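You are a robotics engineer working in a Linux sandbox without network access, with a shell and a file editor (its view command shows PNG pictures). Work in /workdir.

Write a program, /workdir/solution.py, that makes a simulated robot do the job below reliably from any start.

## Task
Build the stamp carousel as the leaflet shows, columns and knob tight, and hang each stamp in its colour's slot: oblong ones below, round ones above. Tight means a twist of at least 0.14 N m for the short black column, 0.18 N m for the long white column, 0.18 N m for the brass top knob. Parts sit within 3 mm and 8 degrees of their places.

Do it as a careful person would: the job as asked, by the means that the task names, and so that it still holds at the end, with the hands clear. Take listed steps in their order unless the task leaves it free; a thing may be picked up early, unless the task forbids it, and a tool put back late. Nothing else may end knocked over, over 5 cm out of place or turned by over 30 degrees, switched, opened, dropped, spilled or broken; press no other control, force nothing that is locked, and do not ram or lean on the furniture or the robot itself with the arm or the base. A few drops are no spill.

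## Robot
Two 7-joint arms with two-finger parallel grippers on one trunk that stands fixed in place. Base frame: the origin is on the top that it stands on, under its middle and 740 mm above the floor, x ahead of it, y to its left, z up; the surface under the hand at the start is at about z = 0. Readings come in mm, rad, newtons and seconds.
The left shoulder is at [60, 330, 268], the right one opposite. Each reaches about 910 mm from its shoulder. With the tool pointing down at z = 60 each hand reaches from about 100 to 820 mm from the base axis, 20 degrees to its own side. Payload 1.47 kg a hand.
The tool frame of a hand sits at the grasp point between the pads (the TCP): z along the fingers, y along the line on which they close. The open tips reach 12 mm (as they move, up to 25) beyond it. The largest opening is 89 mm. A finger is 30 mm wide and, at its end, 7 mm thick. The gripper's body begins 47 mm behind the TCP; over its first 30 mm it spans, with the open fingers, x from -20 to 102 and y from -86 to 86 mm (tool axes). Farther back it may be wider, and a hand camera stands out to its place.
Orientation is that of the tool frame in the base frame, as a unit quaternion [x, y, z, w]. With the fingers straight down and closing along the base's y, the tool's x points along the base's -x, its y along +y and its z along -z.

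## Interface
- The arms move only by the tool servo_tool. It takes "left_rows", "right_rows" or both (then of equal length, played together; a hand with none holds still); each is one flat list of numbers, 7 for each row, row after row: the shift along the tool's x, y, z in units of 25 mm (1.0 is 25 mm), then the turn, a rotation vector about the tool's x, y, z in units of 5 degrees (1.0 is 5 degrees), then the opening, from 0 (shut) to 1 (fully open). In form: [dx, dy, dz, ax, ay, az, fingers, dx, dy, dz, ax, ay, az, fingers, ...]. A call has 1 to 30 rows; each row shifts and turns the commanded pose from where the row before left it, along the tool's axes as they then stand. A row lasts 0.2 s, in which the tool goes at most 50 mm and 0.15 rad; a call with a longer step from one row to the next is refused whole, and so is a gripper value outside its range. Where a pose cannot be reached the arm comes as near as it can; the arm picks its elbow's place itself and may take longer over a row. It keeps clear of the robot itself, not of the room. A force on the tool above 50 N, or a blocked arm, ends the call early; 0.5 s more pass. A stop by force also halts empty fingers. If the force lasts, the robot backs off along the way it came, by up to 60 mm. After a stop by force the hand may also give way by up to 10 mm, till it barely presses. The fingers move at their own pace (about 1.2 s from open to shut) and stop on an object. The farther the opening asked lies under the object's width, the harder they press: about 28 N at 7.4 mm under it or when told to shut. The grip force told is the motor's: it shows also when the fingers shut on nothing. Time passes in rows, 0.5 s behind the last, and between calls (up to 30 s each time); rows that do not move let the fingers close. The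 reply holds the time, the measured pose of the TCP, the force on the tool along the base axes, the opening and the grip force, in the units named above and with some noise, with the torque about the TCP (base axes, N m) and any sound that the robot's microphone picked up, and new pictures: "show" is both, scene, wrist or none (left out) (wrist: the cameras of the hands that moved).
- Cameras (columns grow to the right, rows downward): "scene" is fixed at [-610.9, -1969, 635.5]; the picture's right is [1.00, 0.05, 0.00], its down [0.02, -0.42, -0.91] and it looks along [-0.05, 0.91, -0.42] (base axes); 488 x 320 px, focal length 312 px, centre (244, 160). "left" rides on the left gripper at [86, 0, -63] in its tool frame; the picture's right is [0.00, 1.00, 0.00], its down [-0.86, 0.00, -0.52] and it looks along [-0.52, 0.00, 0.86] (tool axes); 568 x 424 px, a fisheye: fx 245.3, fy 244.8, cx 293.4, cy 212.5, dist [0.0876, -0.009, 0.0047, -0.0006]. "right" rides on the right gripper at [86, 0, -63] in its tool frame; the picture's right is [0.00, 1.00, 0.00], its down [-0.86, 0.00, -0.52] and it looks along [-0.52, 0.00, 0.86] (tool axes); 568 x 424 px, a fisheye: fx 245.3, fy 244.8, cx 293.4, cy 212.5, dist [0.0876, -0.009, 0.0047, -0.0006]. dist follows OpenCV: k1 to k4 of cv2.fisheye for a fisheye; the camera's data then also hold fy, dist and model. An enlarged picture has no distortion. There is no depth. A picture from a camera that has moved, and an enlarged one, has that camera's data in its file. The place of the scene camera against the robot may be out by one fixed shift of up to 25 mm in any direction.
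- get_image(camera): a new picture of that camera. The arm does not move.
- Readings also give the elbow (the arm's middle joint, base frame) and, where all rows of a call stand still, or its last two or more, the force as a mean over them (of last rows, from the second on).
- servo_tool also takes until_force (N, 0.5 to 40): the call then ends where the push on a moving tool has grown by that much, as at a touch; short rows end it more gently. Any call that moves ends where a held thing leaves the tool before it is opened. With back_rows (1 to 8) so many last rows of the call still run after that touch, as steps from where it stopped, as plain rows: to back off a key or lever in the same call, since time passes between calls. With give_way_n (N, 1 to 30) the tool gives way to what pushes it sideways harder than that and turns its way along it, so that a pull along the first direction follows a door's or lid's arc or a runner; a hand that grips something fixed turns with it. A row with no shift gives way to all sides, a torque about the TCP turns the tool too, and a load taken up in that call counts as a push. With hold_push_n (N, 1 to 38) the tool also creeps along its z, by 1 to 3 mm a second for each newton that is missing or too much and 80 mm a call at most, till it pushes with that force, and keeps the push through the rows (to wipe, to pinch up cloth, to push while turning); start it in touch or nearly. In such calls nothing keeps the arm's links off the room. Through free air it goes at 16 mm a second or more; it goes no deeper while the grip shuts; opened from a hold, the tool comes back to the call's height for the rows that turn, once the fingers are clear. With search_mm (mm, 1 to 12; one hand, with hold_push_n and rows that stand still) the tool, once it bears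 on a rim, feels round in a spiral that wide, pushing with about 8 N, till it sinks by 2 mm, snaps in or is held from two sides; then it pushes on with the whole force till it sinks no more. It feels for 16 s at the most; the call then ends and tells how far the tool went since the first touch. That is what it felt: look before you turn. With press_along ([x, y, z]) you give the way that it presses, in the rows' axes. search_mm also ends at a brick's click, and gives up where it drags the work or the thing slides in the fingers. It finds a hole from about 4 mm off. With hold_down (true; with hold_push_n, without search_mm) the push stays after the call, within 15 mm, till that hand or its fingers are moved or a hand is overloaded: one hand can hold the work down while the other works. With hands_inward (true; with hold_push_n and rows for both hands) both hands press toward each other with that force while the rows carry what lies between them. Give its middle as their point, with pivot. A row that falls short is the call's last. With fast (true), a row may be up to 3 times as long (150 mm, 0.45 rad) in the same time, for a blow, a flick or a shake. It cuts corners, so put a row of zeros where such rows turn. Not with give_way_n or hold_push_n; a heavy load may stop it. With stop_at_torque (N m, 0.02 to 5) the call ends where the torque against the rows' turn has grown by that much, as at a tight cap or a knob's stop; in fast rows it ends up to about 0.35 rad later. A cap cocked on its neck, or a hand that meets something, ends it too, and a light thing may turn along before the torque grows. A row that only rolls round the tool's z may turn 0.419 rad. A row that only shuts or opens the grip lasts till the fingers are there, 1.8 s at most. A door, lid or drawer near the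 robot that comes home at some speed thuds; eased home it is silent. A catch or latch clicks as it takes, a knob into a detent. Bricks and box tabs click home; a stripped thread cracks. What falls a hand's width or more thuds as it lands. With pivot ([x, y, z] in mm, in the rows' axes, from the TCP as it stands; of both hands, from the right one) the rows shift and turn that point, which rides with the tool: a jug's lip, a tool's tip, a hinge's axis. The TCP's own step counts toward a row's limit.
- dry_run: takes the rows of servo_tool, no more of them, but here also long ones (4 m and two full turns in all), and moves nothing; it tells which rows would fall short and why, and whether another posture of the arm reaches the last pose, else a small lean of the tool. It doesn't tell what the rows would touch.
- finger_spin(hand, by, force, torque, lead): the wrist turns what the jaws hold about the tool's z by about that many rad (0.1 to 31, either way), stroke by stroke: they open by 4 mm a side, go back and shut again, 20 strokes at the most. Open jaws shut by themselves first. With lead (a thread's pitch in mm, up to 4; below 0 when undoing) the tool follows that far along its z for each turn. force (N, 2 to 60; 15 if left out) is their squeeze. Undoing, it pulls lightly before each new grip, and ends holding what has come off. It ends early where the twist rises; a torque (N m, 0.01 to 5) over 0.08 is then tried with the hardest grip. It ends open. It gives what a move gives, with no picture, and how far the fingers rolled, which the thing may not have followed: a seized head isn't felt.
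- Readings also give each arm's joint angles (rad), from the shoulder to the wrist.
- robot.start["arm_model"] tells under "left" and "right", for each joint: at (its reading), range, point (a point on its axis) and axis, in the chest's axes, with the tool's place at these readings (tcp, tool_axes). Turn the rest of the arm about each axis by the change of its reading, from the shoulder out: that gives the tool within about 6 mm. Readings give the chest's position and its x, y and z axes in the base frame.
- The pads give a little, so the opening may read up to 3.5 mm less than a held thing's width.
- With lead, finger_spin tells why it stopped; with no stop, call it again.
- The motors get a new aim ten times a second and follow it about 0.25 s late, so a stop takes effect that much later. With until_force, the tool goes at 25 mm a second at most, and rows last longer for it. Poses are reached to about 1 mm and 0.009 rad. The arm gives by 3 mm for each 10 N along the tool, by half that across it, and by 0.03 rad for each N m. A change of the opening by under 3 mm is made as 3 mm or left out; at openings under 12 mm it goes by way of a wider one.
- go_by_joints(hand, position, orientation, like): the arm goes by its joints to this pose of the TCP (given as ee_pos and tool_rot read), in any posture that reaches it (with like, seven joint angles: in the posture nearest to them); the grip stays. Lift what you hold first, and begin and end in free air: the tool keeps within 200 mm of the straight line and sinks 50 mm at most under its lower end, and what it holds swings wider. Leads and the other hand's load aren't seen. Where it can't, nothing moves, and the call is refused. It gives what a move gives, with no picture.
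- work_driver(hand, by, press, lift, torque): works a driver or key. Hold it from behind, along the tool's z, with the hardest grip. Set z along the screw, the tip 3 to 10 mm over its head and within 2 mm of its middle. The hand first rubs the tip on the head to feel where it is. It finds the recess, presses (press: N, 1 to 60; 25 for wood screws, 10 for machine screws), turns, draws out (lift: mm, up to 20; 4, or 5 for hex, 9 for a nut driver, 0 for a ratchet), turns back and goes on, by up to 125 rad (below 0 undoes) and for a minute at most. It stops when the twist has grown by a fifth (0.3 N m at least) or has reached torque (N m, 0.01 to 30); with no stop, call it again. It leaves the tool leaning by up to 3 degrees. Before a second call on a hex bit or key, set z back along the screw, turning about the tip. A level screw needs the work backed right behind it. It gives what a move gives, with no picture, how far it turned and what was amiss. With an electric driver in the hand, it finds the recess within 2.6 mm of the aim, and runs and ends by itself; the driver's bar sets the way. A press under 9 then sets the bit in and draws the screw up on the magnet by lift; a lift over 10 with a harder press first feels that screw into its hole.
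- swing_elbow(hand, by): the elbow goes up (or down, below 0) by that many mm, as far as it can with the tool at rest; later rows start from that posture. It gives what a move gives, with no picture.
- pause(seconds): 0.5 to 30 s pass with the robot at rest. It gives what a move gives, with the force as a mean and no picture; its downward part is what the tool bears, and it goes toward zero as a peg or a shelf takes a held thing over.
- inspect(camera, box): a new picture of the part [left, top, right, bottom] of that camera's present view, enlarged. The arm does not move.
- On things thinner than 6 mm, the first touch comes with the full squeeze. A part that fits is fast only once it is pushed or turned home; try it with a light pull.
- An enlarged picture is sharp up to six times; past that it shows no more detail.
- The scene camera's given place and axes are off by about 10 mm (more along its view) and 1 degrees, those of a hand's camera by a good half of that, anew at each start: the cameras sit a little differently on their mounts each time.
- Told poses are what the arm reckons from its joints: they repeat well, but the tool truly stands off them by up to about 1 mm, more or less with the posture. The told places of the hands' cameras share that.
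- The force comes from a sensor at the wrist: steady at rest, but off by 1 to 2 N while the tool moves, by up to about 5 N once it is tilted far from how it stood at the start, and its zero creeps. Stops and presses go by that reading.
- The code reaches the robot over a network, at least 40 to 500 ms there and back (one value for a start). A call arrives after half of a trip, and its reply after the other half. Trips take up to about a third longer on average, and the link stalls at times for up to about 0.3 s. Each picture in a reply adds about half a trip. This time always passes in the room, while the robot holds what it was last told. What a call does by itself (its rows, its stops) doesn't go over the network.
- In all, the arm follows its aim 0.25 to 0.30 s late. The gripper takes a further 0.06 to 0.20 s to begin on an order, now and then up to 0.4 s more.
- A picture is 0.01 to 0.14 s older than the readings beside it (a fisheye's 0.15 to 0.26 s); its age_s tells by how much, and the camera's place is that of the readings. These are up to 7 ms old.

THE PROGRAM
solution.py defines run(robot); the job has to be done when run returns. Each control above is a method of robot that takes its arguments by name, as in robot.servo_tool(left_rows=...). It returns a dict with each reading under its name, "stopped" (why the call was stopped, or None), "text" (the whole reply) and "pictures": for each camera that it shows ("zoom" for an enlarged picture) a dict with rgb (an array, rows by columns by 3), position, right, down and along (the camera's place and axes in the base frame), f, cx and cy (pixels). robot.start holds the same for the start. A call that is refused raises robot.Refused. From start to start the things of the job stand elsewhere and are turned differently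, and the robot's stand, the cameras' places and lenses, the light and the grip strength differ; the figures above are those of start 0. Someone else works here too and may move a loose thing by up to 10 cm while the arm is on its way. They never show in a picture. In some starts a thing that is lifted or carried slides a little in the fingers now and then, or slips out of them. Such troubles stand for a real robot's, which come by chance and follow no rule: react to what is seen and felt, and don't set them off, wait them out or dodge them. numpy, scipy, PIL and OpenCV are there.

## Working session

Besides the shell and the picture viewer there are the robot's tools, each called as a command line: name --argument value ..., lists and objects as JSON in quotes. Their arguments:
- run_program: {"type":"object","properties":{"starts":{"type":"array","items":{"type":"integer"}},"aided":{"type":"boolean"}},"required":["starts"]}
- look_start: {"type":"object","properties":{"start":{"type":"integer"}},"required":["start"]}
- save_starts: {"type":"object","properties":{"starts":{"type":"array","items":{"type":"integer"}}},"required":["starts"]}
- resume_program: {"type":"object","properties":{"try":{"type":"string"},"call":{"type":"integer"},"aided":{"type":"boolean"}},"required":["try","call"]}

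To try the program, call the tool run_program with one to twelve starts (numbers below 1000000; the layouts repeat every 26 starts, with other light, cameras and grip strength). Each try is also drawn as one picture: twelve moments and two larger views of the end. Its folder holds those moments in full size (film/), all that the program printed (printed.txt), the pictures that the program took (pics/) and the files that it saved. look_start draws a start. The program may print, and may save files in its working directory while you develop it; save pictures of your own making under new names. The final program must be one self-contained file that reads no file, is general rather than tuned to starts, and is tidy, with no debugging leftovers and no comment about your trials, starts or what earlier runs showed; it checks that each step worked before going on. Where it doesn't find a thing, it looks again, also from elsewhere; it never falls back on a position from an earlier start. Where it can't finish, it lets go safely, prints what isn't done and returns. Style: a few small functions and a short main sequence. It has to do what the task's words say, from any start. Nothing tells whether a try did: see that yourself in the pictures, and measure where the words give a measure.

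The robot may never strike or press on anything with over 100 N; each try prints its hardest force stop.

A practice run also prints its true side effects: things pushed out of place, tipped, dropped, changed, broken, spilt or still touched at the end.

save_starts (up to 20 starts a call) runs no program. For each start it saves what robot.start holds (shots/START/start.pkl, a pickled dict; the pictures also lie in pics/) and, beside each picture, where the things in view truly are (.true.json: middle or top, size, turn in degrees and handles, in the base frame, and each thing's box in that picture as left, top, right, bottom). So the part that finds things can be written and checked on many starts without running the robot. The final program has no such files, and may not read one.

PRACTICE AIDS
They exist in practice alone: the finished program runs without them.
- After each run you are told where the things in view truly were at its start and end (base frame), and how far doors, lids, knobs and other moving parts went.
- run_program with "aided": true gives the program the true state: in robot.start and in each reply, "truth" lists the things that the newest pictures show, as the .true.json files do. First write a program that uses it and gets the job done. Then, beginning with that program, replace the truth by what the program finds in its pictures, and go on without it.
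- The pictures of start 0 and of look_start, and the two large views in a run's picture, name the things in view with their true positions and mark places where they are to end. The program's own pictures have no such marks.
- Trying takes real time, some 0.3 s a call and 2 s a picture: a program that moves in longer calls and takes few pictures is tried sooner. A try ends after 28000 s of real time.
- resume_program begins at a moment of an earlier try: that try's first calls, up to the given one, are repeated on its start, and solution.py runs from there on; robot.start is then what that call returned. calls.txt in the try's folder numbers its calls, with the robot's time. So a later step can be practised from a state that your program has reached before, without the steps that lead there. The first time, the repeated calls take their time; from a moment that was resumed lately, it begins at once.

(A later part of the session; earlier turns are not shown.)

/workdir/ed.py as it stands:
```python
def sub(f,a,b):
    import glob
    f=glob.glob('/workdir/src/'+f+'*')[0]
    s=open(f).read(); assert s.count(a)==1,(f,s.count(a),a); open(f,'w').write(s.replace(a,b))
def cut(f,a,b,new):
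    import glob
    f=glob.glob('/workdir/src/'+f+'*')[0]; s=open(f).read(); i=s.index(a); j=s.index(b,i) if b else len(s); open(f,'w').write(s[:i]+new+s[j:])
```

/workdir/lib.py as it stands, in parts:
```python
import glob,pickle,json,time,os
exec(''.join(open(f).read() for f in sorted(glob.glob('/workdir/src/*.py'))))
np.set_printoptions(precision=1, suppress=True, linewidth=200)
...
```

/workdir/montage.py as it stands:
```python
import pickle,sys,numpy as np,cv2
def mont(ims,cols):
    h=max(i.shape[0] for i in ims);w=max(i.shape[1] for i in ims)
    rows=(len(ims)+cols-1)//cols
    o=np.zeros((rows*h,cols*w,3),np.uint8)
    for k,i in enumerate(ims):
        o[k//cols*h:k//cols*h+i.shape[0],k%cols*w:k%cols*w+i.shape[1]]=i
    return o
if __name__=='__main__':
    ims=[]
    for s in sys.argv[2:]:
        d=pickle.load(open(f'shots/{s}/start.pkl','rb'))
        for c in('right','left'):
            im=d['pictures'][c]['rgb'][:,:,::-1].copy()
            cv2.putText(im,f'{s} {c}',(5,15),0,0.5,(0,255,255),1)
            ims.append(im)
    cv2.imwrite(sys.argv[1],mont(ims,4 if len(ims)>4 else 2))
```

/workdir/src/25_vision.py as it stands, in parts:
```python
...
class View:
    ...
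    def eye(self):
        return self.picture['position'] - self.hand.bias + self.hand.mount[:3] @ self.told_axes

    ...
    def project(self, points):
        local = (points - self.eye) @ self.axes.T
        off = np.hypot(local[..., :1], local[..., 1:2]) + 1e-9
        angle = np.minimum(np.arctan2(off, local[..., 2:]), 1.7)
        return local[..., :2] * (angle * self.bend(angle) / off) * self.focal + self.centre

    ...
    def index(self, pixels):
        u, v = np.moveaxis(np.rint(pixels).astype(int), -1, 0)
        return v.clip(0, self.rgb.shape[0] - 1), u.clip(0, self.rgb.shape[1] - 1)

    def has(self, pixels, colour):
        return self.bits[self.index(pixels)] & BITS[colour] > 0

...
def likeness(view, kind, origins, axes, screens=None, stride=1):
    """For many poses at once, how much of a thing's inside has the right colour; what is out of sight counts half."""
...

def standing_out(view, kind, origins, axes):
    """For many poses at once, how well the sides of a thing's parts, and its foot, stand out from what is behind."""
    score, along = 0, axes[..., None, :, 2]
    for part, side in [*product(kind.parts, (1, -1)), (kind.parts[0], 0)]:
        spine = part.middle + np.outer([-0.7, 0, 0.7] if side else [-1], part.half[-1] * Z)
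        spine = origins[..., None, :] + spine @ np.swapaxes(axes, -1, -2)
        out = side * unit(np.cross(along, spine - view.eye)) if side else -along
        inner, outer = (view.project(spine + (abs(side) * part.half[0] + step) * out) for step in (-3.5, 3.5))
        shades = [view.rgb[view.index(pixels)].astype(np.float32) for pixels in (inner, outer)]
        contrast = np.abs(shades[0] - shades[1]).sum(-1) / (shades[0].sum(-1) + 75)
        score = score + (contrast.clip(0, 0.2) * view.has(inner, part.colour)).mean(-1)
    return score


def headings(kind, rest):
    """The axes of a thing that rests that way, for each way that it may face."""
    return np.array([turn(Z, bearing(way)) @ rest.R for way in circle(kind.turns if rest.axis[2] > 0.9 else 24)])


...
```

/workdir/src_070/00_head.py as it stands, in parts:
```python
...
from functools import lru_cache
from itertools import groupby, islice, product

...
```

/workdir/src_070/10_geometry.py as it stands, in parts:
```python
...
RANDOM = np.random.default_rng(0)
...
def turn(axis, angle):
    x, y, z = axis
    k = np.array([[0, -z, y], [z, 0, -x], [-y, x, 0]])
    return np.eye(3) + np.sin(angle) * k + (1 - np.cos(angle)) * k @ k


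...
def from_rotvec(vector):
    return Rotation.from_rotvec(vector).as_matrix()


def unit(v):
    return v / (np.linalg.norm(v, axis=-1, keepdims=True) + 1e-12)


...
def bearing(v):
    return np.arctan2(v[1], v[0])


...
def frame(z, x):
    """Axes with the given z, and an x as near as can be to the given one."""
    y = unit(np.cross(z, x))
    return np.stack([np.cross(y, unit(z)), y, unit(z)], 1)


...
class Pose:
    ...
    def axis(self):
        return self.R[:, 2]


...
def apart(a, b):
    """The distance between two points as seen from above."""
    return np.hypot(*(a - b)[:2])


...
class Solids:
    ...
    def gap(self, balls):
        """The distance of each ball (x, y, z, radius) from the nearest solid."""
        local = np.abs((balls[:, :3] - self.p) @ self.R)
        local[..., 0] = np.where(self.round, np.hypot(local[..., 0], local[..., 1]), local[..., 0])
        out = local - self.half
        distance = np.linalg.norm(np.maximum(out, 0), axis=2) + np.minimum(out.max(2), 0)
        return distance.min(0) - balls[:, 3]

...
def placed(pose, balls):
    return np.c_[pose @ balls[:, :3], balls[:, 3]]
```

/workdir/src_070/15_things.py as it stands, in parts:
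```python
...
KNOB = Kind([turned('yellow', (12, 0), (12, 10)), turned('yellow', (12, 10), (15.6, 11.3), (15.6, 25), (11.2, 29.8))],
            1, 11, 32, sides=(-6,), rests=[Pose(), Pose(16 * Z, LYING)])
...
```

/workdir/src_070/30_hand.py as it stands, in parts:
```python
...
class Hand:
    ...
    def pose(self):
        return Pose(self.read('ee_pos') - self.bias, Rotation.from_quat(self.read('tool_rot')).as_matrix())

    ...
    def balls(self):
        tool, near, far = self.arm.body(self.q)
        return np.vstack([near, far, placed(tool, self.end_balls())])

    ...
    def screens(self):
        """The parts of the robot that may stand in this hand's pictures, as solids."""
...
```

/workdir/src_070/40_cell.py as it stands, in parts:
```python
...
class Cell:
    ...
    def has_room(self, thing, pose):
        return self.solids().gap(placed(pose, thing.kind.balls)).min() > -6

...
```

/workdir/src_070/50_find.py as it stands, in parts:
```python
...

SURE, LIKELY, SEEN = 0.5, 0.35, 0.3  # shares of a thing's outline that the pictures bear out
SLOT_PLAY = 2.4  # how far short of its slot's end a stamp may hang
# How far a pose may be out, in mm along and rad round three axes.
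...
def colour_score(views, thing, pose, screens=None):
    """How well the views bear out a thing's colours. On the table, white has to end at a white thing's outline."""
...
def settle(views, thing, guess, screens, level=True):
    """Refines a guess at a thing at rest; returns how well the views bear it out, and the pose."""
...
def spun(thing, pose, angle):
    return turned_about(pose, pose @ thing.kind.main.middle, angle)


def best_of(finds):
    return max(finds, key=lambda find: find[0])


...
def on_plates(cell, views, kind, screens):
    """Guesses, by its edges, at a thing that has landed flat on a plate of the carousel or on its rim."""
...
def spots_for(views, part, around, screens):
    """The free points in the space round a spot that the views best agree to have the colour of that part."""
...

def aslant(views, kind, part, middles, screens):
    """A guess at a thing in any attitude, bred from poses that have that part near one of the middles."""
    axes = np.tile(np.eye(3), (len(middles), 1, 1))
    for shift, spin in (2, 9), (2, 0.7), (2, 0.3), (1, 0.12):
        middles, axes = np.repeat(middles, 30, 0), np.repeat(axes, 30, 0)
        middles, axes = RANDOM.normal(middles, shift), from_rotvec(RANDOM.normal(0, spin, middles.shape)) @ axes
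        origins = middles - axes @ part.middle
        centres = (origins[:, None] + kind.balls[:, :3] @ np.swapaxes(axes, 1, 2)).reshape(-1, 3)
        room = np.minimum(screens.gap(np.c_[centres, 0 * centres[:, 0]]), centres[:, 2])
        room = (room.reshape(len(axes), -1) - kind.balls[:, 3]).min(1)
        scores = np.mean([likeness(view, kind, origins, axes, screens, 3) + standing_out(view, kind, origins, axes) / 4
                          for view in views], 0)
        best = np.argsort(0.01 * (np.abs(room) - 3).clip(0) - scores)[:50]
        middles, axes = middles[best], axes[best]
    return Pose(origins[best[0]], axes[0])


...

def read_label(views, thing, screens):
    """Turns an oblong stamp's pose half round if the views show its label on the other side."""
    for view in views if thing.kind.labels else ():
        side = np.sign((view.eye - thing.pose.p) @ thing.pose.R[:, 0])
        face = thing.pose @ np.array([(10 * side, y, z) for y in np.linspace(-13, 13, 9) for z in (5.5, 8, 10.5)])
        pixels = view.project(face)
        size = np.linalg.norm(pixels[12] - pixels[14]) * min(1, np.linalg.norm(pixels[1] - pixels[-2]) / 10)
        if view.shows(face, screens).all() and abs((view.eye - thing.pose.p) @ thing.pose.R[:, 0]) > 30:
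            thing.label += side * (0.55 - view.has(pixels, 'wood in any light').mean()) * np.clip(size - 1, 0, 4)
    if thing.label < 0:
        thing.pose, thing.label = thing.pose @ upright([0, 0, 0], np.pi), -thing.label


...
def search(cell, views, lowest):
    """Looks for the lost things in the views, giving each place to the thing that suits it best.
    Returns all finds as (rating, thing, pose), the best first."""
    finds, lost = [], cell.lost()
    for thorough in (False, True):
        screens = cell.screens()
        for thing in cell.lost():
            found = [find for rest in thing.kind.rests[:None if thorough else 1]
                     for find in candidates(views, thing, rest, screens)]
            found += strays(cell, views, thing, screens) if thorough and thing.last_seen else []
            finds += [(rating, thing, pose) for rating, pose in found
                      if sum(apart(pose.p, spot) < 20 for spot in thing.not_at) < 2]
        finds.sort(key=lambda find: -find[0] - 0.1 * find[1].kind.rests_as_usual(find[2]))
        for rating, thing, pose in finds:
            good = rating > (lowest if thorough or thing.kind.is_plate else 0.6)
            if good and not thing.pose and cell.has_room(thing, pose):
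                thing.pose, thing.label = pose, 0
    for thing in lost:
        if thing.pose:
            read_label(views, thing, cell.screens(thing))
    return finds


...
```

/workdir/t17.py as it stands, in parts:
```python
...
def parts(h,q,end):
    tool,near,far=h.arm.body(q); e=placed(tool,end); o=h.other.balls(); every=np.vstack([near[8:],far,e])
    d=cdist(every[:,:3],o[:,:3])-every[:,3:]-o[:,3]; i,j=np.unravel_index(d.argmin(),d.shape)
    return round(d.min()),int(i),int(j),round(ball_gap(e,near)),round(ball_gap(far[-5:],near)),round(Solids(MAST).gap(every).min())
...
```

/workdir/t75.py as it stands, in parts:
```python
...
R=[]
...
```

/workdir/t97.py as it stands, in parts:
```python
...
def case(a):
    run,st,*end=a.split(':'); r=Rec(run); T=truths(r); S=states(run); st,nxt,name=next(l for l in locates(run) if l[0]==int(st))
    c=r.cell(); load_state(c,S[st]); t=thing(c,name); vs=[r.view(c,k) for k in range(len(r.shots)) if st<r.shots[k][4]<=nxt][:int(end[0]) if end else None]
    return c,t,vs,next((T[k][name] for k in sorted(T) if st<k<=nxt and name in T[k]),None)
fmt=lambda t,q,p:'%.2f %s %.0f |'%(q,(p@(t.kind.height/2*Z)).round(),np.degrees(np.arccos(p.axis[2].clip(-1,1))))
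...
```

```bash
cd /workdir && cat > t108.py <<'E'
from t97 import *
c,t,vs,tr=case(sys.argv[1]); sc=c.screens(); views=[v for v in vs if apart(v.eye,c.base.pose.p)<320 and v.eye[2]<350][-14:]
kind=t.kind; R=turn(Z,np.radians(-89))@turn(Y,np.radians(99)); g=Pose(np.array(tr['centre'])-R@(kind.height/2*Z),R)
def sco(p): return np.mean([likeness(v,kind,p.p,p.R,sc,3) for v in views]),np.mean([standing_out(v,kind,p.p,p.R) for v in views])
q,p=settle(views,t,g,sc,False); print(fmt(t,q,p),sco(g),sco(p))
for g in on_plates(c,views,kind,sc): print(fmt(t,0,g),np.round(sco(g),2).tolist())
E
python3 t108.py 069_start40:269:4
```

```text
0.64 [319. -72.  94.] 99 | (np.float64(0.8749999999999999), np.float32(0.6710814)) (np.float64(0.919471153846154), np.float32(0.8767442))
0.00 [333. -34.  25.] 90 | [0.5, 0.55]
0.00 [318. -44.  25.] 90 | [0.51, 0.54]
0.00 [333. -59.  25.] 90 | [0.52, 0.53]
0.00 [338. -39.  61.] 0 | [0.62, 0.57]
0.00 [328. -64.  61.] 0 | [0.6, 0.54]
0.00 [333.   1.  61.] 0 | [0.59, 0.54]
0.00 [329. -29. 102.] 90 | [0.84, 0.76]
0.00 [319. -54. 102.] 90 | [0.94, 0.75]
0.00 [319. -14. 102.] 90 | [0.89, 0.74]
0.00 [329. -19. 138.] 0 | [0.91, 0.5]
0.00 [318.  11. 138.] 0 | [0.78, 0.47]
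0.00 [364. -29. 138.] 0 | [0.72, 0.46]
```

```bash
cd /workdir && cat > e.py <<'E'
from ed import *
sub('00','from itertools import groupby, islice, product','from itertools import combinations, groupby, islice, product')
cut('50','def aslant(','def read_label(','''def bred(views, kind, part, poses, spreads, screens):
    """A guess at a thing in any attitude, bred from the poses by random shifts of, and turns about, that part."""
    middles, axes = np.array([pose @ part.middle for pose in poses]), np.array([pose.R for pose in poses])
    for shift, spin in spreads:
        middles, axes = (np.repeat(array, 1500 // len(array), 0) for array in (middles, axes))
        middles, axes = RANDOM.normal(middles, shift), from_rotvec(RANDOM.normal(0, spin, middles.shape)) @ axes
        origins = middles - axes @ part.middle
        centres = (origins[:, None] + kind.balls[:, :3] @ np.swapaxes(axes, 1, 2)).reshape(-1, 3)
        room = np.minimum(screens.gap(np.c_[centres, 0 * centres[:, 0]]), centres[:, 2])
        room = (room.reshape(len(axes), -1) - kind.balls[:, 3]).min(1)
        scores = np.mean([likeness(view, kind, origins, axes, screens, 3) + standing_out(view, kind, origins, axes) / WW
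                          for view in views], 0)
        best = np.argsort(0.01 * (np.abs(room) - 3).clip(0) - scores)[:50]
        middles, axes = middles[best], axes[best]
    return Pose(origins[best[0]], axes[0])


def by_dots(views, disc, around, screens):
    """Guesses at a disc in any attitude, the best first, each from three of its coloured dots."""
    spots = [(dot.middle, spots_for(views, dot, around, screens)) for dot in disc.kind.marks]
    poses = []
    for three in combinations([(middle, near[:6].mean(0)) for middle, near in spots if len(near)], 3):
        own, seen = np.swapaxes(three, 0, 1)
        axes = frame(np.cross(*(seen[1:] - seen[0])), seen[1] - seen[0])
        axes = axes @ frame(np.cross(*(own[1:] - own[0])), own[1] - own[0]).T
        poses.append(Pose(seen.mean(0) - axes @ own.mean(0), axes))
    return sorted(poses, key=lambda pose: -colour_score(views, disc, pose, screens))


def fallen(cell, views, thing, around, screens):
    """Guesses at a thing that has fallen onto or against something near that spot."""
    kind = thing.kind
    if kind.is_plate:
        return by_dots(views, thing, around, screens)[:3]
    poses = list(on_plates(cell, views, kind, screens)) if around is cell.base.pose.p else []
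    starts = [(kind.main, poses + [spun(thing, pose, np.pi) for pose in poses], [(12, 0.15), (5, 0.1), (2, 0.05)])]
    for part in (kind.main, kind.parts[0]) if thing.hangs else (kind.main,) if kind is KNOB else ():
        seeds = [Pose(spot - part.middle) for spot in spots_for(views, part, around, screens)]
        starts.append((part, seeds, [(2, 9), (2, 0.7), (2, 0.3), (1, 0.12)]))
    return poses + [bred(views, kind, part, seeds, spreads, screens) for part, seeds, spreads in starts if seeds]


def strays(cell, views, thing, screens):
    """The likeliest poses, each with its rating, of a thing that has dropped near the carousel or where it was last."""
    base, last, finds = cell.base.pose.p, thing.last_seen.p, []
    for around in [base, last] if apart(base, last) > 130 else [base]:
        near = [view for view in views if apart(view.eye, around) < 320 and view.eye[2] < 350][-14:]
        if len(near) > 2:
            finds += [settle(near, thing, pose, screens, level)
                      for pose in fallen(cell, near, thing, around, screens) for level in (True, False)]
    return finds


''')
sub('50',"SURE, LIKELY, SEEN =","WW=2\nSURE, LIKELY, SEEN =")
E
PYTHONPATH=. python3 e.py; cat > t109.py <<'E'
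# strays on recorded locates: t109.py RUN:state:nviews ...
from t97 import *
import lib
lib.WW=float(os.environ.get('WW',2))
for a in sys.argv[1:]:
    c,t,vs,tr=case(a); sc=c.screens(); t0=time.process_time(); F=strays(c,vs,t,sc); m=np.array(tr['centre'],float)
    good=[f for f in F if np.linalg.norm(f[1]@(t.kind.height/2*Z)-m)<7 and abs(np.degrees(np.arccos(f[1].axis[2].clip(-1,1)))-tr['tilt'])<15]; bad=[f for f in F if not any(f is g for g in good)]
    print(a,t.name,len(vs),tr['centre'],tr['tilt'],'GOOD',len(good),fmt(t,*best_of(good)) if good else '-','BAD',fmt(t,*best_of(bad)) if bad else '-','%.0fs'%(time.process_time()-t0),flush=True)
E
C="069_start40:269:4 069_start40:269:10 069_start29:242:4 069_start29:242:10 069_start35:458:4 069_start35:458:10 048_start87:205:10 048_start87:305:10 049_start93:1023:10 050_start98:95:4 050_start97:88:4 069_start33:85:4 069_start35:949:10 057_start279:1363:4"; echo $C > v/C.txt; (WW=2 python3 t109.py $C > v/o2.txt &  WW=4 python3 t109.py $C > v/o4.txt; wait); cat v/o2.txt; echo; cat v/o4.txt
```

```text
069_start40:269:4 long white column 4 [320.0, -71.0, 95.0] 99 GOOD 0 - BAD 0.27 [321. -52.  97.] 97 | 6s
069_start40:269:10 long white column 10 [320.0, -71.0, 95.0] 99 GOOD 0 - BAD 0.39 [322. -48.  98.] 81 | 12s
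069_start29:242:4 large disc 4 [322.0, 103.0, 110.0] 63 GOOD 6 0.54 [321. 103. 110.] 62 | BAD - 3s
069_start29:242:10 large disc 10 [322.0, 103.0, 110.0] 63 GOOD 6 0.54 [321. 103. 110.] 63 | BAD - 18s
069_start35:458:4 blue oblong stamp 4 [363.0, 110.0, 104.0] 96 GOOD 0 - BAD - 0s
069_start35:458:10 blue oblong stamp 10 [363.0, 110.0, 104.0] 96 GOOD 9 0.33 [364. 109. 103.] 96 | BAD 0.25 [359. 102. 103.] 98 | 28s
048_start87:205:10 white round stamp 10 [421.0, 119.0, 12.0] 93 GOOD 0 - BAD - 0s
048_start87:305:10 green round stamp 10 [394.0, 156.0, 123.0] 0 GOOD 0 - BAD - 0s
049_start93:1023:10 black round stamp 10 [241.0, -29.0, 123.0] 0 GOOD 8 0.70 [239. -29. 122.] 1 | BAD 0.28 [251. -30. 120.] 7 | 24s
050_start98:95:4 short black column 4 [325.0, 170.0, 28.0] 102 GOOD 3 0.63 [326. 169.  26.] 102 | BAD 0.51 [326. 169.  21.] 107 | 5s
050_start97:88:4 short black column 4 [304.0, 95.0, 58.0] 4 GOOD 4 0.50 [305.  97.  56.] 4 | BAD 0.40 [305.  99.  51.] 7 | 5s
069_start33:85:4 short black column 4 [326.0, -84.0, 15.0] 87 GOOD 3 0.55 [325. -85.  15.] 87 | BAD 0.40 [325. -87.  25.] 90 | 5s
069_start35:949:10 green round stamp 10 [395.0, 152.0, 123.0] 0 GOOD 9 0.56 [395. 152. 121.] 0 | BAD 0.14 [363. 139. 100.] 94 | 18s
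057_start279:1363:4 blue round stamp 4 [223.0, 115.0, 12.0] 93 GOOD 0 - BAD - 0s

069_start40:269:4 long white column 4 [320.0, -71.0, 95.0] 99 GOOD 0 - BAD 0.27 [321. -52.  97.] 97 | 6s
069_start40:269:10 long white column 10 [320.0, -71.0, 95.0] 99 GOOD 0 - BAD 0.39 [322. -48.  98.] 81 | 12s
069_start29:242:4 large disc 4 [322.0, 103.0, 110.0] 63 GOOD 6 0.54 [321. 103. 110.] 62 | BAD - 3s
069_start29:242:10 large disc 10 [322.0, 103.0, 110.0] 63 GOOD 6 0.54 [321. 103. 110.] 63 | BAD - 18s
069_start35:458:4 blue oblong stamp 4 [363.0, 110.0, 104.0] 96 GOOD 0 - BAD - 0s
069_start35:458:10 blue oblong stamp 10 [363.0, 110.0, 104.0] 96 GOOD 7 0.45 [364. 108. 103.] 94 | BAD 0.25 [359. 102. 103.] 98 | 27s
048_start87:205:10 white round stamp 10 [421.0, 119.0, 12.0] 93 GOOD 0 - BAD - 0s
048_start87:305:10 green round stamp 10 [394.0, 156.0, 123.0] 0 GOOD 0 - BAD - 0s
049_start93:1023:10 black round stamp 10 [241.0, -29.0, 123.0] 0 GOOD 8 0.70 [239. -29. 122.] 1 | BAD 0.28 [251. -30. 120.] 7 | 24s
050_start98:95:4 short black column 4 [325.0, 170.0, 28.0] 102 GOOD 2 0.54 [326. 169.  24.] 91 | BAD 0.50 [326. 147.  24.] 87 | 5s
050_start97:88:4 short black column 4 [304.0, 95.0, 58.0] 4 GOOD 4 0.50 [305.  97.  56.] 4 | BAD 0.40 [305.  99.  51.] 7 | 5s
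069_start33:85:4 short black column 4 [326.0, -84.0, 15.0] 87 GOOD 3 0.55 [325. -85.  15.] 87 | BAD 0.40 [325. -87.  25.] 90 | 5s
069_start35:949:10 green round stamp 10 [395.0, 152.0, 123.0] 0 GOOD 9 0.56 [395. 152. 121.] 0 | BAD 0.14 [363. 139. 100.] 94 | 18s
057_start279:1363:4 blue round stamp 4 [223.0, 115.0, 12.0] 93 GOOD 0 - BAD - 0s
```

```bash
cd /workdir && cat > t108.py <<'E'
from t97 import *
c,t,vs,tr=case(sys.argv[1]); sc=c.screens(); views=[v for v in vs if apart(v.eye,c.base.pose.p)<320 and v.eye[2]<350][-14:]
kind=t.kind; R=turn(Z,np.radians(-89))@turn(Y,np.radians(99)); g=Pose(np.array(tr['centre'])-R@(kind.height/2*Z),R)
def sco(p): return np.round([np.mean([likeness(v,kind,p.p,p.R,sc,3) for v in views]),np.mean([standing_out(v,kind,p.p,p.R) for v in views]),sc.gap(placed(p,kind.balls)).min()],2).tolist()
q,p=settle(views,t,g,sc,False); print(fmt(t,q,p),sco(g),sco(p))
for _ in range(3):
    g=fallen(c,views,t,c.base.pose.p,sc)[-1]; print(fmt(t,0,g),round(np.degrees(bearing(g.axis))),sco(g))
E
python3 t108.py 069_start40:269:4;python3 t108.py 069_start40:269:10
```

```text
0.64 [319. -72.  94.] 99 | [0.87, 0.67, -7.92] [0.92, 0.88, -8.12]
0.00 [320. -20. 111.] 104 | -75 [0.99, 0.72, -2.27]
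0.00 [318. -73. 102.] 105 | -97 [0.96, 0.86, -2.15]
0.00 [320. -51. 102.] 87 | 82 [0.99, 0.76, -0.42]
0.64 [319. -72.  94.] 99 | [0.85, 0.6, -7.92] [0.86, 0.75, -8.21]
0.00 [314. -73.  97.] 100 | -91 [0.93, 0.74, -5.27]
0.00 [319. -20. 105.] 104 | -68 [0.92, 0.67, -3.39]
0.00 [318. -75. 100.] 106 | -92 [0.9, 0.79, -3.35]
```

```bash
cd /workdir && cat > e.py <<'E'
from ed import *
sub('50',"0.01 * (np.abs(room) - 3).clip(0) - scores","0.01 * (np.abs(room + 2) - 5).clip(0) - scores")
E
PYTHONPATH=. python3 e.py; C="069_start40:269:4 069_start40:269:4 069_start40:269:4 069_start40:269:10 069_start40:269:10 069_start40:269:10 069_start35:458:10 069_start35:458:10 069_start35:458:14 048_start87:205:17 048_start87:305:17 050_start98:95:4 047_start94:114:10 069_start33:870:4"; (WW=2 python3 t109.py $C > v/o2.txt &  WW=1 python3 t109.py $C > v/o4.txt; wait); cat v/o2.txt; echo; cat v/o4.txt
```

```text
069_start40:269:4 long white column 4 [320.0, -71.0, 95.0] 99 GOOD 0 - BAD 0.27 [321. -52.  97.] 97 | 5s
069_start40:269:4 long white column 4 [320.0, -71.0, 95.0] 99 GOOD 2 0.61 [319. -72.  94.] 99 | BAD 0.27 [321. -52.  97.] 97 | 5s
069_start40:269:4 long white column 4 [320.0, -71.0, 95.0] 99 GOOD 0 - BAD 0.37 [322. -48.  98.] 81 | 5s
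069_start40:269:10 long white column 10 [320.0, -71.0, 95.0] 99 GOOD 0 - BAD 0.39 [322. -48.  98.] 81 | 9s
069_start40:269:10 long white column 10 [320.0, -71.0, 95.0] 99 GOOD 2 0.65 [319. -72.  94.] 99 | BAD 0.39 [322. -48.  98.] 81 | 9s
069_start40:269:10 long white column 10 [320.0, -71.0, 95.0] 99 GOOD 0 - BAD 0.39 [322. -48.  98.] 81 | 9s
069_start35:458:10 blue oblong stamp 10 [363.0, 110.0, 104.0] 96 GOOD 7 0.29 [363. 108. 104.] 95 | BAD 0.26 [358. 103. 104.] 98 | 22s
069_start35:458:10 blue oblong stamp 10 [363.0, 110.0, 104.0] 96 GOOD 7 0.45 [364. 108. 103.] 94 | BAD 0.28 [358. 102. 105.] 99 | 22s
069_start35:458:14 blue oblong stamp 14 [363.0, 110.0, 104.0] 96 GOOD 8 0.46 [364. 108. 102.] 98 | BAD 0.35 [376.  79.  86.] 42 | 41s
048_start87:205:17 white round stamp 17 [421.0, 119.0, 12.0] 93 GOOD 0 - BAD 0.22 [428. 129. 122.] 0 | 17s
048_start87:305:17 green round stamp 17 [394.0, 156.0, 123.0] 0 GOOD 0 - BAD 0.12 [416. 137. 122.] 0 | 15s
050_start98:95:4 short black column 4 [325.0, 170.0, 28.0] 102 GOOD 2 0.54 [326. 169.  24.] 91 | BAD 0.50 [326. 147.  24.] 87 | 4s
047_start94:114:10 short black column 10 [350.0, 28.0, 58.0] 4 GOOD 3 0.52 [350.  29.  56.] 4 | BAD 0.40 [349.  29.  45.] 6 | 4s
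069_start33:870:4 blue round stamp 4 [204.0, 20.0, 12.0] 93 GOOD 5 0.76 [204.  18.  13.] 94 | BAD 0.34 [205.  19.  23.] 113 | 21s

069_start40:269:4 long white column 4 [320.0, -71.0, 95.0] 99 GOOD 2 0.66 [319. -72.  94.] 99 | BAD 0.27 [321. -52.  97.] 97 | 5s
069_start40:269:4 long white column 4 [320.0, -71.0, 95.0] 99 GOOD 2 0.61 [319. -72.  94.] 99 | BAD 0.27 [321. -52.  97.] 97 | 5s
069_start40:269:4 long white column 4 [320.0, -71.0, 95.0] 99 GOOD 2 0.62 [319. -72.  94.] 99 | BAD 0.27 [321. -52.  97.] 97 | 5s
069_start40:269:10 long white column 10 [320.0, -71.0, 95.0] 99 GOOD 2 0.65 [319. -72.  94.] 99 | BAD 0.39 [322. -48.  98.] 81 | 9s
069_start40:269:10 long white column 10 [320.0, -71.0, 95.0] 99 GOOD 2 0.64 [319. -72.  94.] 99 | BAD 0.39 [322. -48.  98.] 81 | 9s
069_start40:269:10 long white column 10 [320.0, -71.0, 95.0] 99 GOOD 0 - BAD 0.40 [322. -48.  98.] 81 | 9s
069_start35:458:10 blue oblong stamp 10 [363.0, 110.0, 104.0] 96 GOOD 9 0.30 [363. 107. 103.] 92 | BAD 0.25 [359. 102. 103.] 98 | 22s
069_start35:458:10 blue oblong stamp 10 [363.0, 110.0, 104.0] 96 GOOD 7 0.26 [363. 109. 103.] 96 | BAD 0.25 [359. 102. 103.] 98 | 22s
069_start35:458:14 blue oblong stamp 14 [363.0, 110.0, 104.0] 96 GOOD 8 0.48 [364. 108. 102.] 97 | BAD 0.26 [380.  78.  88.] 51 | 41s
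048_start87:205:17 white round stamp 17 [421.0, 119.0, 12.0] 93 GOOD 0 - BAD 0.22 [428. 129. 122.] 0 | 17s
048_start87:305:17 green round stamp 17 [394.0, 156.0, 123.0] 0 GOOD 0 - BAD 0.12 [416. 137. 122.] 0 | 15s
050_start98:95:4 short black column 4 [325.0, 170.0, 28.0] 102 GOOD 2 0.54 [326. 169.  24.] 91 | BAD 0.50 [326. 147.  24.] 87 | 4s
047_start94:114:10 short black column 10 [350.0, 28.0, 58.0] 4 GOOD 3 0.52 [350.  29.  56.] 4 | BAD 0.38 [349.  30.  48.] 5 | 4s
069_start33:870:4 blue round stamp 4 [204.0, 20.0, 12.0] 93 GOOD 4 0.77 [204.  18.  13.] 94 | BAD 0.39 [205.  16.  21.] 115 | 21s
```

```bash
cd /workdir && cat > e.py <<'E'
from ed import *
sub('50',"WW=2\n","")
sub('50',"standing_out(view, kind, origins, axes) / WW","standing_out(view, kind, origins, axes)")
sub('40',"thing.kind.balls)).min() > -6","thing.kind.balls)).min() > -10")
sub('50',"good = rating > (lowest if thorough or thing.kind.is_plate else 0.6)","good = rating > (lowest if thorough or thing.kind.is_plate and not thing.last_seen else 0.6)")
E
PYTHONPATH=. python3 e.py; sed -i 's#/workdir/src/\*#/workdir/'"'"'+os.environ.get("SRC","src")+'"'"'/*#' lib.py; head -3 lib.py; SRC=src_070 python3 t109.py 048_start87:205:17 048_start87:305:17 ; python3 - <<'E'
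from t97 import *
for a in '048_start87:205','048_start87:305':
    c,t,vs,tr=case(a); print([(round(apart(v.eye,c.base.pose.p)),round(v.eye[2])) for v in vs])
E
```

```text
import glob,pickle,json,time,os
exec(''.join(open(f).read() for f in sorted(glob.glob('/workdir/'+os.environ.get("SRC","src")+'/*.py'))))
np.set_printoptions(precision=1, suppress=True, linewidth=200)
048_start87:205:17 white round stamp 17 [421.0, 119.0, 12.0] 93 GOOD 0 - BAD 0.21 [420. 130. 122.] 0 | 14s
048_start87:305:17 green round stamp 17 [394.0, 156.0, 123.0] 0 GOOD 4 0.57 [393. 155. 122.] 0 | BAD 0.28 [405. 152. 125.] 15 | 10s
[(56, 371), (159, 370), (169, 370), (80, 371), (462, 360), (320, 360), (57, 359), (55, 359), (284, 360), (513, 359), (248, 361), (240, 360), (494, 361), (261, 229), (261, 230), (260, 229), (261, 229)]
[(18, 370), (112, 370), (178, 370), (138, 370), (432, 360), (268, 360), (34, 360), (36, 359), (232, 359), (510, 359), (195, 360), (190, 360), (437, 360), (260, 230), (259, 230), (260, 229), (261, 229)]
```

```bash
cd /workdir && C="048_start87:305:17 048_start87:305:17 048_start87:305:17 048_start87:639:17"; (SRC=src_070 python3 t109.py $C > v/o2.txt & python3 t109.py $C > v/o4.txt; wait); cat v/o2.txt; echo; cat v/o4.txt; python3 - <<'E'
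from t97 import *
c,t,vs,tr=case('048_start87:305'); sc=c.screens(); near=vs[-4:]
for g in fallen(c,near,t,c.base.pose.p,sc): print(fmt(t,0,g),round(float(sum(standing_out(v,t.kind,g.p,g.R) for v in near)),2),end=' ')
print(); print(t.last_seen.p,c.base.pose.p,[spots_for(near,p,c.base.pose.p,sc)[:3] for p in(t.kind.main,t.kind.parts[0])])
E
```

```text
048_start87:305:17 green round stamp 17 [394.0, 156.0, 123.0] 0 GOOD 6 0.57 [393. 155. 122.] 0 | BAD 0.06 [352. 159.  99.] 94 | 10s
048_start87:305:17 green round stamp 17 [394.0, 156.0, 123.0] 0 GOOD 5 0.57 [393. 155. 122.] 0 | BAD 0.37 [401. 152. 125.] 6 | 10s
048_start87:305:17 green round stamp 17 [394.0, 156.0, 123.0] 0 GOOD 6 0.57 [393. 155. 122.] 0 | BAD 0.06 [352. 159.  99.] 94 | 11s
048_start87:639:17 black round stamp 17 [245.0, 70.0, 123.0] 0 GOOD 7 0.68 [246.  69. 122.] 0 | BAD 0.31 [252.  74. 118.] 2 | 37s

048_start87:305:17 green round stamp 17 [394.0, 156.0, 123.0] 0 GOOD 0 - BAD 0.12 [416. 137. 122.] 0 | 16s
048_start87:305:17 green round stamp 17 [394.0, 156.0, 123.0] 0 GOOD 0 - BAD 0.12 [416. 137. 122.] 0 | 17s
048_start87:305:17 green round stamp 17 [394.0, 156.0, 123.0] 0 GOOD 0 - BAD 0.12 [416. 137. 122.] 0 | 18s
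048_start87:639:17 black round stamp 17 [245.0, 70.0, 123.0] 0 GOOD 9 0.68 [246.  69. 122.] 0 | BAD 0.35 [416. 121.  24.] 93 | 43s
0.00 [363. 121.  45.] 0 | 1.13 0.00 [338.  71.  45.] 0 | 0.98 0.00 [363.  96.  45.] 0 | 0.98 0.00 [348.  81.  24.] 93 | 1.3 0.00 [358.  41.  24.] 93 | 1.25 0.00 [348.  61.  24.] 93 | 1.24 0.00 [369.  77. 122.] 0 | 0.89 0.00 [418. 137. 122.] 0 | 0.86 0.00 [419. 107. 122.] 0 | 0.83 0.00 [373. 147. 101.] 93 | 1.45 0.00 [377. 182. 101.] 93 | 1.43 0.00 [353. 161. 101.] 93 | 1.15 0.00 [369. 175. 212.] 0 | 0.27 0.00 [409. 125. 212.] 0 | 0.27 0.00 [328.  41. 212.] 0 | 0.24 0.00 [354. 185. 191.] 93 | 0.27 0.00 [258.  56. 191.] 93 | 0.27 0.00 [323.  46. 191.] 93 | 0.27 0.00 [360. 105.  25.] 10 | 1.59 0.00 [363. 168.  91.] 49 | 1.68 0.00 [359.  85.  36.] 58 | 1.23 
[394.5 154.5 181. ] [318.4 110.7   0. ] [array([[373.4, 140.7, 100. ],
       [378.4, 180.7, 100. ],
       [388.4, 150.7, 150. ]]), array([[428.4,  85.7,  30. ],
       [433.4,  90.7,  25. ],
       [433.4, 100.7,  15. ]])]
```

```bash
cd /workdir && cp src/25_vision.py v/25_foot.py && cp src_070/25_vision.py src/25_vision.py && cat > e.py <<'E'
from ed import *
cut('50','def bred(','def by_dots(','''def bred(views, kind, part, poses, screens, spreads=((2, 9), (2, 0.7), (2, 0.3), (1, 0.12)), edges=0.25):
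    """A guess at a thing in any attitude, bred from the poses by random shifts of, and turns about, that part."""
    middles, axes = np.array([pose @ part.middle for pose in poses]), np.array([pose.R for pose in poses])
    for shift, spin in spreads:
        middles, axes = (np.repeat(array, 1500 // len(array), 0) for array in (middles, axes))
        middles, axes = RANDOM.normal(middles, shift), from_rotvec(RANDOM.normal(0, spin, middles.shape)) @ axes
        origins = middles - axes @ part.middle
        centres = (origins[:, None] + kind.balls[:, :3] @ np.swapaxes(axes, 1, 2)).reshape(-1, 3)
        room = np.minimum(screens.gap(np.c_[centres, 0 * centres[:, 0]]), centres[:, 2])
        room = (room.reshape(len(axes), -1) - kind.balls[:, 3]).min(1)
        scores = np.mean([likeness(view, kind, origins, axes, screens, 3)
                          + edges * standing_out(view, kind, origins, axes) for view in views], 0)
        best = np.argsort(0.01 * (np.abs(room + 2) - 5).clip(0) - scores)[:50]
        middles, axes = middles[best], axes[best]
    return Pose(origins[best[0]], axes[0])


''')
cut('50','    starts = [(kind.main','def strays(','''    if thing.hangs or kind is KNOB:
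        for part in dict.fromkeys([kind.main, kind.parts[0] if thing.hangs else kind.main]):
            seeds = [Pose(spot - part.middle) for spot in spots_for(views, part, around, screens)]
            poses += [bred(views, kind, part, seeds, screens)] if seeds else []
    elif poses:
        seeds = poses + [spun(thing, pose, np.pi) for pose in poses]
        poses.append(bred(views, kind, kind.main, seeds, screens, ((12, 0.15), (5, 0.1), (2, 0.05)), edges=1))
    return poses


''')
E
PYTHONPATH=. python3 e.py; C="069_start40:269:4 069_start40:269:4 069_start40:269:4 069_start40:269:4 069_start40:269:10 069_start40:269:10 069_start40:269:10 050_start98:95:4 047_start94:114:10"; (python3 t109.py $C > v/o2.txt & python3 t109.py 048_start87:305:17 069_start35:458:10 069_start35:458:14 > v/o4.txt; wait); cat v/o2.txt; echo; cat v/o4.txt
```

```text
069_start40:269:4 long white column 4 [320.0, -71.0, 95.0] 99 GOOD 0 - BAD 0.27 [321. -52.  97.] 97 | 5s
069_start40:269:4 long white column 4 [320.0, -71.0, 95.0] 99 GOOD 0 - BAD 0.31 [324. -32.  98.] 93 | 5s
069_start40:269:4 long white column 4 [320.0, -71.0, 95.0] 99 GOOD 2 0.61 [319. -72.  94.] 99 | BAD 0.27 [321. -52.  97.] 97 | 5s
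069_start40:269:4 long white column 4 [320.0, -71.0, 95.0] 99 GOOD 0 - BAD 0.32 [324. -33.  99.] 86 | 5s
069_start40:269:10 long white column 10 [320.0, -71.0, 95.0] 99 GOOD 1 0.22 [319. -68.  96.] 96 | BAD 0.31 [324. -33. 102.] 90 | 10s
069_start40:269:10 long white column 10 [320.0, -71.0, 95.0] 99 GOOD 3 0.65 [319. -72.  94.] 99 | BAD 0.31 [324. -33. 102.] 90 | 10s
069_start40:269:10 long white column 10 [320.0, -71.0, 95.0] 99 GOOD 1 0.22 [319. -68.  96.] 96 | BAD 0.31 [324. -33. 102.] 90 | 10s
050_start98:95:4 short black column 4 [325.0, 170.0, 28.0] 102 GOOD 2 0.63 [326. 169.  26.] 102 | BAD 0.50 [326. 147.  24.] 87 | 4s
047_start94:114:10 short black column 10 [350.0, 28.0, 58.0] 4 GOOD 3 0.52 [350.  29.  56.] 4 | BAD 0.38 [348.  28.  48.] 7 | 4s

048_start87:305:17 green round stamp 17 [394.0, 156.0, 123.0] 0 GOOD 2 0.57 [393. 155. 122.] 0 | BAD 0.06 [352. 159.  99.] 94 | 12s
069_start35:458:10 blue oblong stamp 10 [363.0, 110.0, 104.0] 96 GOOD 2 0.28 [360. 105. 104.] 98 | BAD 0.23 [354.  96. 100.] 89 | 18s
069_start35:458:14 blue oblong stamp 14 [363.0, 110.0, 104.0] 96 GOOD 6 0.50 [364. 108. 102.] 98 | BAD 0.51 [377.  80.  86.] 37 | 36s
```

```bash
cd /workdir && cat > e.py <<'E'
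from ed import *
cut('25','def standing_out(','def headings(','''def standing_out(view, kind, origins, axes):
    """For many poses at once, how well the sides of a thing's parts, and its foot, stand out from what is behind."""
    score, along = 0, axes[..., None, :, 2]
    for part, side in [*product(kind.parts, (1, -1)), (kind.parts[0], 0)]:
        spine = part.middle + np.outer([-0.7, 0, 0.7] if side else [-1], part.half[-1] * Z)
        spine = origins[..., None, :] + spine @ np.swapaxes(axes, -1, -2)
        sight = unit(spine - view.eye)
        across, slant = unit(np.cross(along, sight)), np.abs(along * sight).sum(-1, keepdims=True)
        out, rim = (side * across, part.half[0]) if side else (np.cross(across, sight), slant * part.half[0])
        inner, outer = (view.project(spine + (rim + step) * out) for step in (-3.5, 3.5))
        shades = [view.rgb[view.index(pixels)].astype(np.float32) for pixels in (inner, outer)]
        contrast = np.abs(shades[0] - shades[1]).sum(-1) / (shades[0].sum(-1) + 75)
        score = score + (contrast.clip(0, 0.2) * view.has(inner, part.colour)).mean(-1)
    return score


''')
sub('25',"np.abs(along * sight).sum(-1, keepdims=True)","np.abs((along * sight).sum(-1, keepdims=True))")
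E
PYTHONPATH=. python3 e.py; sed -i "s/'BAD',fmt(t,\*best_of(bad)) if bad else '-'/'gap %.0f'%sc.gap(placed(best_of(good or F or [(0,Pose())])[1],t.kind.balls)).min(),'BAD',fmt(t,*best_of(bad))+' gap %.0f'%sc.gap(placed(best_of(bad)[1],t.kind.balls)).min() if bad else '-'/" t109.py; C="069_start40:269:4 069_start40:269:4 069_start40:269:4 069_start40:269:4 069_start40:269:10 069_start40:269:10 069_start40:269:10 050_start98:95:4 047_start94:114:10 069_start33:85:4 050_start97:88:4 049_start93:1023:10"; (python3 t109.py $C > v/o2.txt & python3 t109.py 048_start87:305:17 069_start35:458:10 069_start35:458:14 069_start35:949:10 > v/o4.txt; wait); cat v/o2.txt; echo; cat v/o4.txt
```

```text
069_start40:269:4 long white column 4 [320.0, -71.0, 95.0] 99 GOOD 0 - gap -12 BAD 0.25 [321. -17. 102.] 90 | gap -12 5s
069_start40:269:4 long white column 4 [320.0, -71.0, 95.0] 99 GOOD 0 - gap -8 BAD 0.36 [322. -48.  98.] 81 | gap -8 5s
069_start40:269:4 long white column 4 [320.0, -71.0, 95.0] 99 GOOD 0 - gap -12 BAD 0.25 [321. -17. 102.] 90 | gap -12 5s
069_start40:269:4 long white column 4 [320.0, -71.0, 95.0] 99 GOOD 2 0.61 [319. -72.  94.] 99 | gap -8 BAD 0.25 [321. -17. 102.] 90 | gap -12 5s
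069_start40:269:10 long white column 10 [320.0, -71.0, 95.0] 99 GOOD 2 0.65 [319. -72.  94.] 100 | gap -8 BAD 0.32 [321. -54.  97.] 97 | gap -6 11s
069_start40:269:10 long white column 10 [320.0, -71.0, 95.0] 99 GOOD 2 0.64 [319. -72.  94.] 99 | gap -8 BAD 0.32 [321. -54.  97.] 97 | gap -6 11s
069_start40:269:10 long white column 10 [320.0, -71.0, 95.0] 99 GOOD 1 0.54 [319. -72.  96.] 103 | gap -8 BAD 0.40 [318. -72. 103.] 110 | gap -2 11s
050_start98:95:4 short black column 4 [325.0, 170.0, 28.0] 102 GOOD 2 0.54 [326. 169.  24.] 91 | gap -1 BAD 0.49 [329. 148.  21.] 92 | gap -6 5s
047_start94:114:10 short black column 10 [350.0, 28.0, 58.0] 4 GOOD 4 0.52 [350.  29.  56.] 4 | gap 4 BAD 0.35 [345.  26.  17.] 98 | gap -6 5s
069_start33:85:4 short black column 4 [326.0, -84.0, 15.0] 87 GOOD 3 0.54 [325. -85.  15.] 87 | gap 3 BAD 0.36 [329. -87.  25.] 90 | gap 10 5s
050_start97:88:4 short black column 4 [304.0, 95.0, 58.0] 4 GOOD 4 0.51 [305.  97.  56.] 4 | gap 4 BAD 0.35 [319.  97.  53.] 4 | gap 1 5s
049_start93:1023:10 black round stamp 10 [241.0, -29.0, 123.0] 0 GOOD 6 0.70 [239. -29. 122.] 0 | gap 0 BAD 0.25 [250. -34. 113.] 6 | gap -10 17s

048_start87:305:17 green round stamp 17 [394.0, 156.0, 123.0] 0 GOOD 2 0.57 [393. 155. 122.] 0 | gap -0 BAD 0.09 [339.  67.  45.] 0 | gap 3 12s
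069_start35:458:10 blue oblong stamp 10 [363.0, 110.0, 104.0] 96 GOOD 2 0.14 [365. 111. 105.] 103 | gap -1 BAD 0.29 [375. 111.  99.] 86 | gap -3 20s
069_start35:458:14 blue oblong stamp 14 [363.0, 110.0, 104.0] 96 GOOD 6 0.50 [364. 108. 102.] 98 | gap -1 BAD 0.23 [381.  80.  90.] 46 | gap -5 38s
069_start35:949:10 green round stamp 10 [395.0, 152.0, 123.0] 0 GOOD 6 0.47 [396. 151. 123.] 1 | gap 1 BAD 0.15 [388. 143. 124.] 9 | gap 0 12s
```

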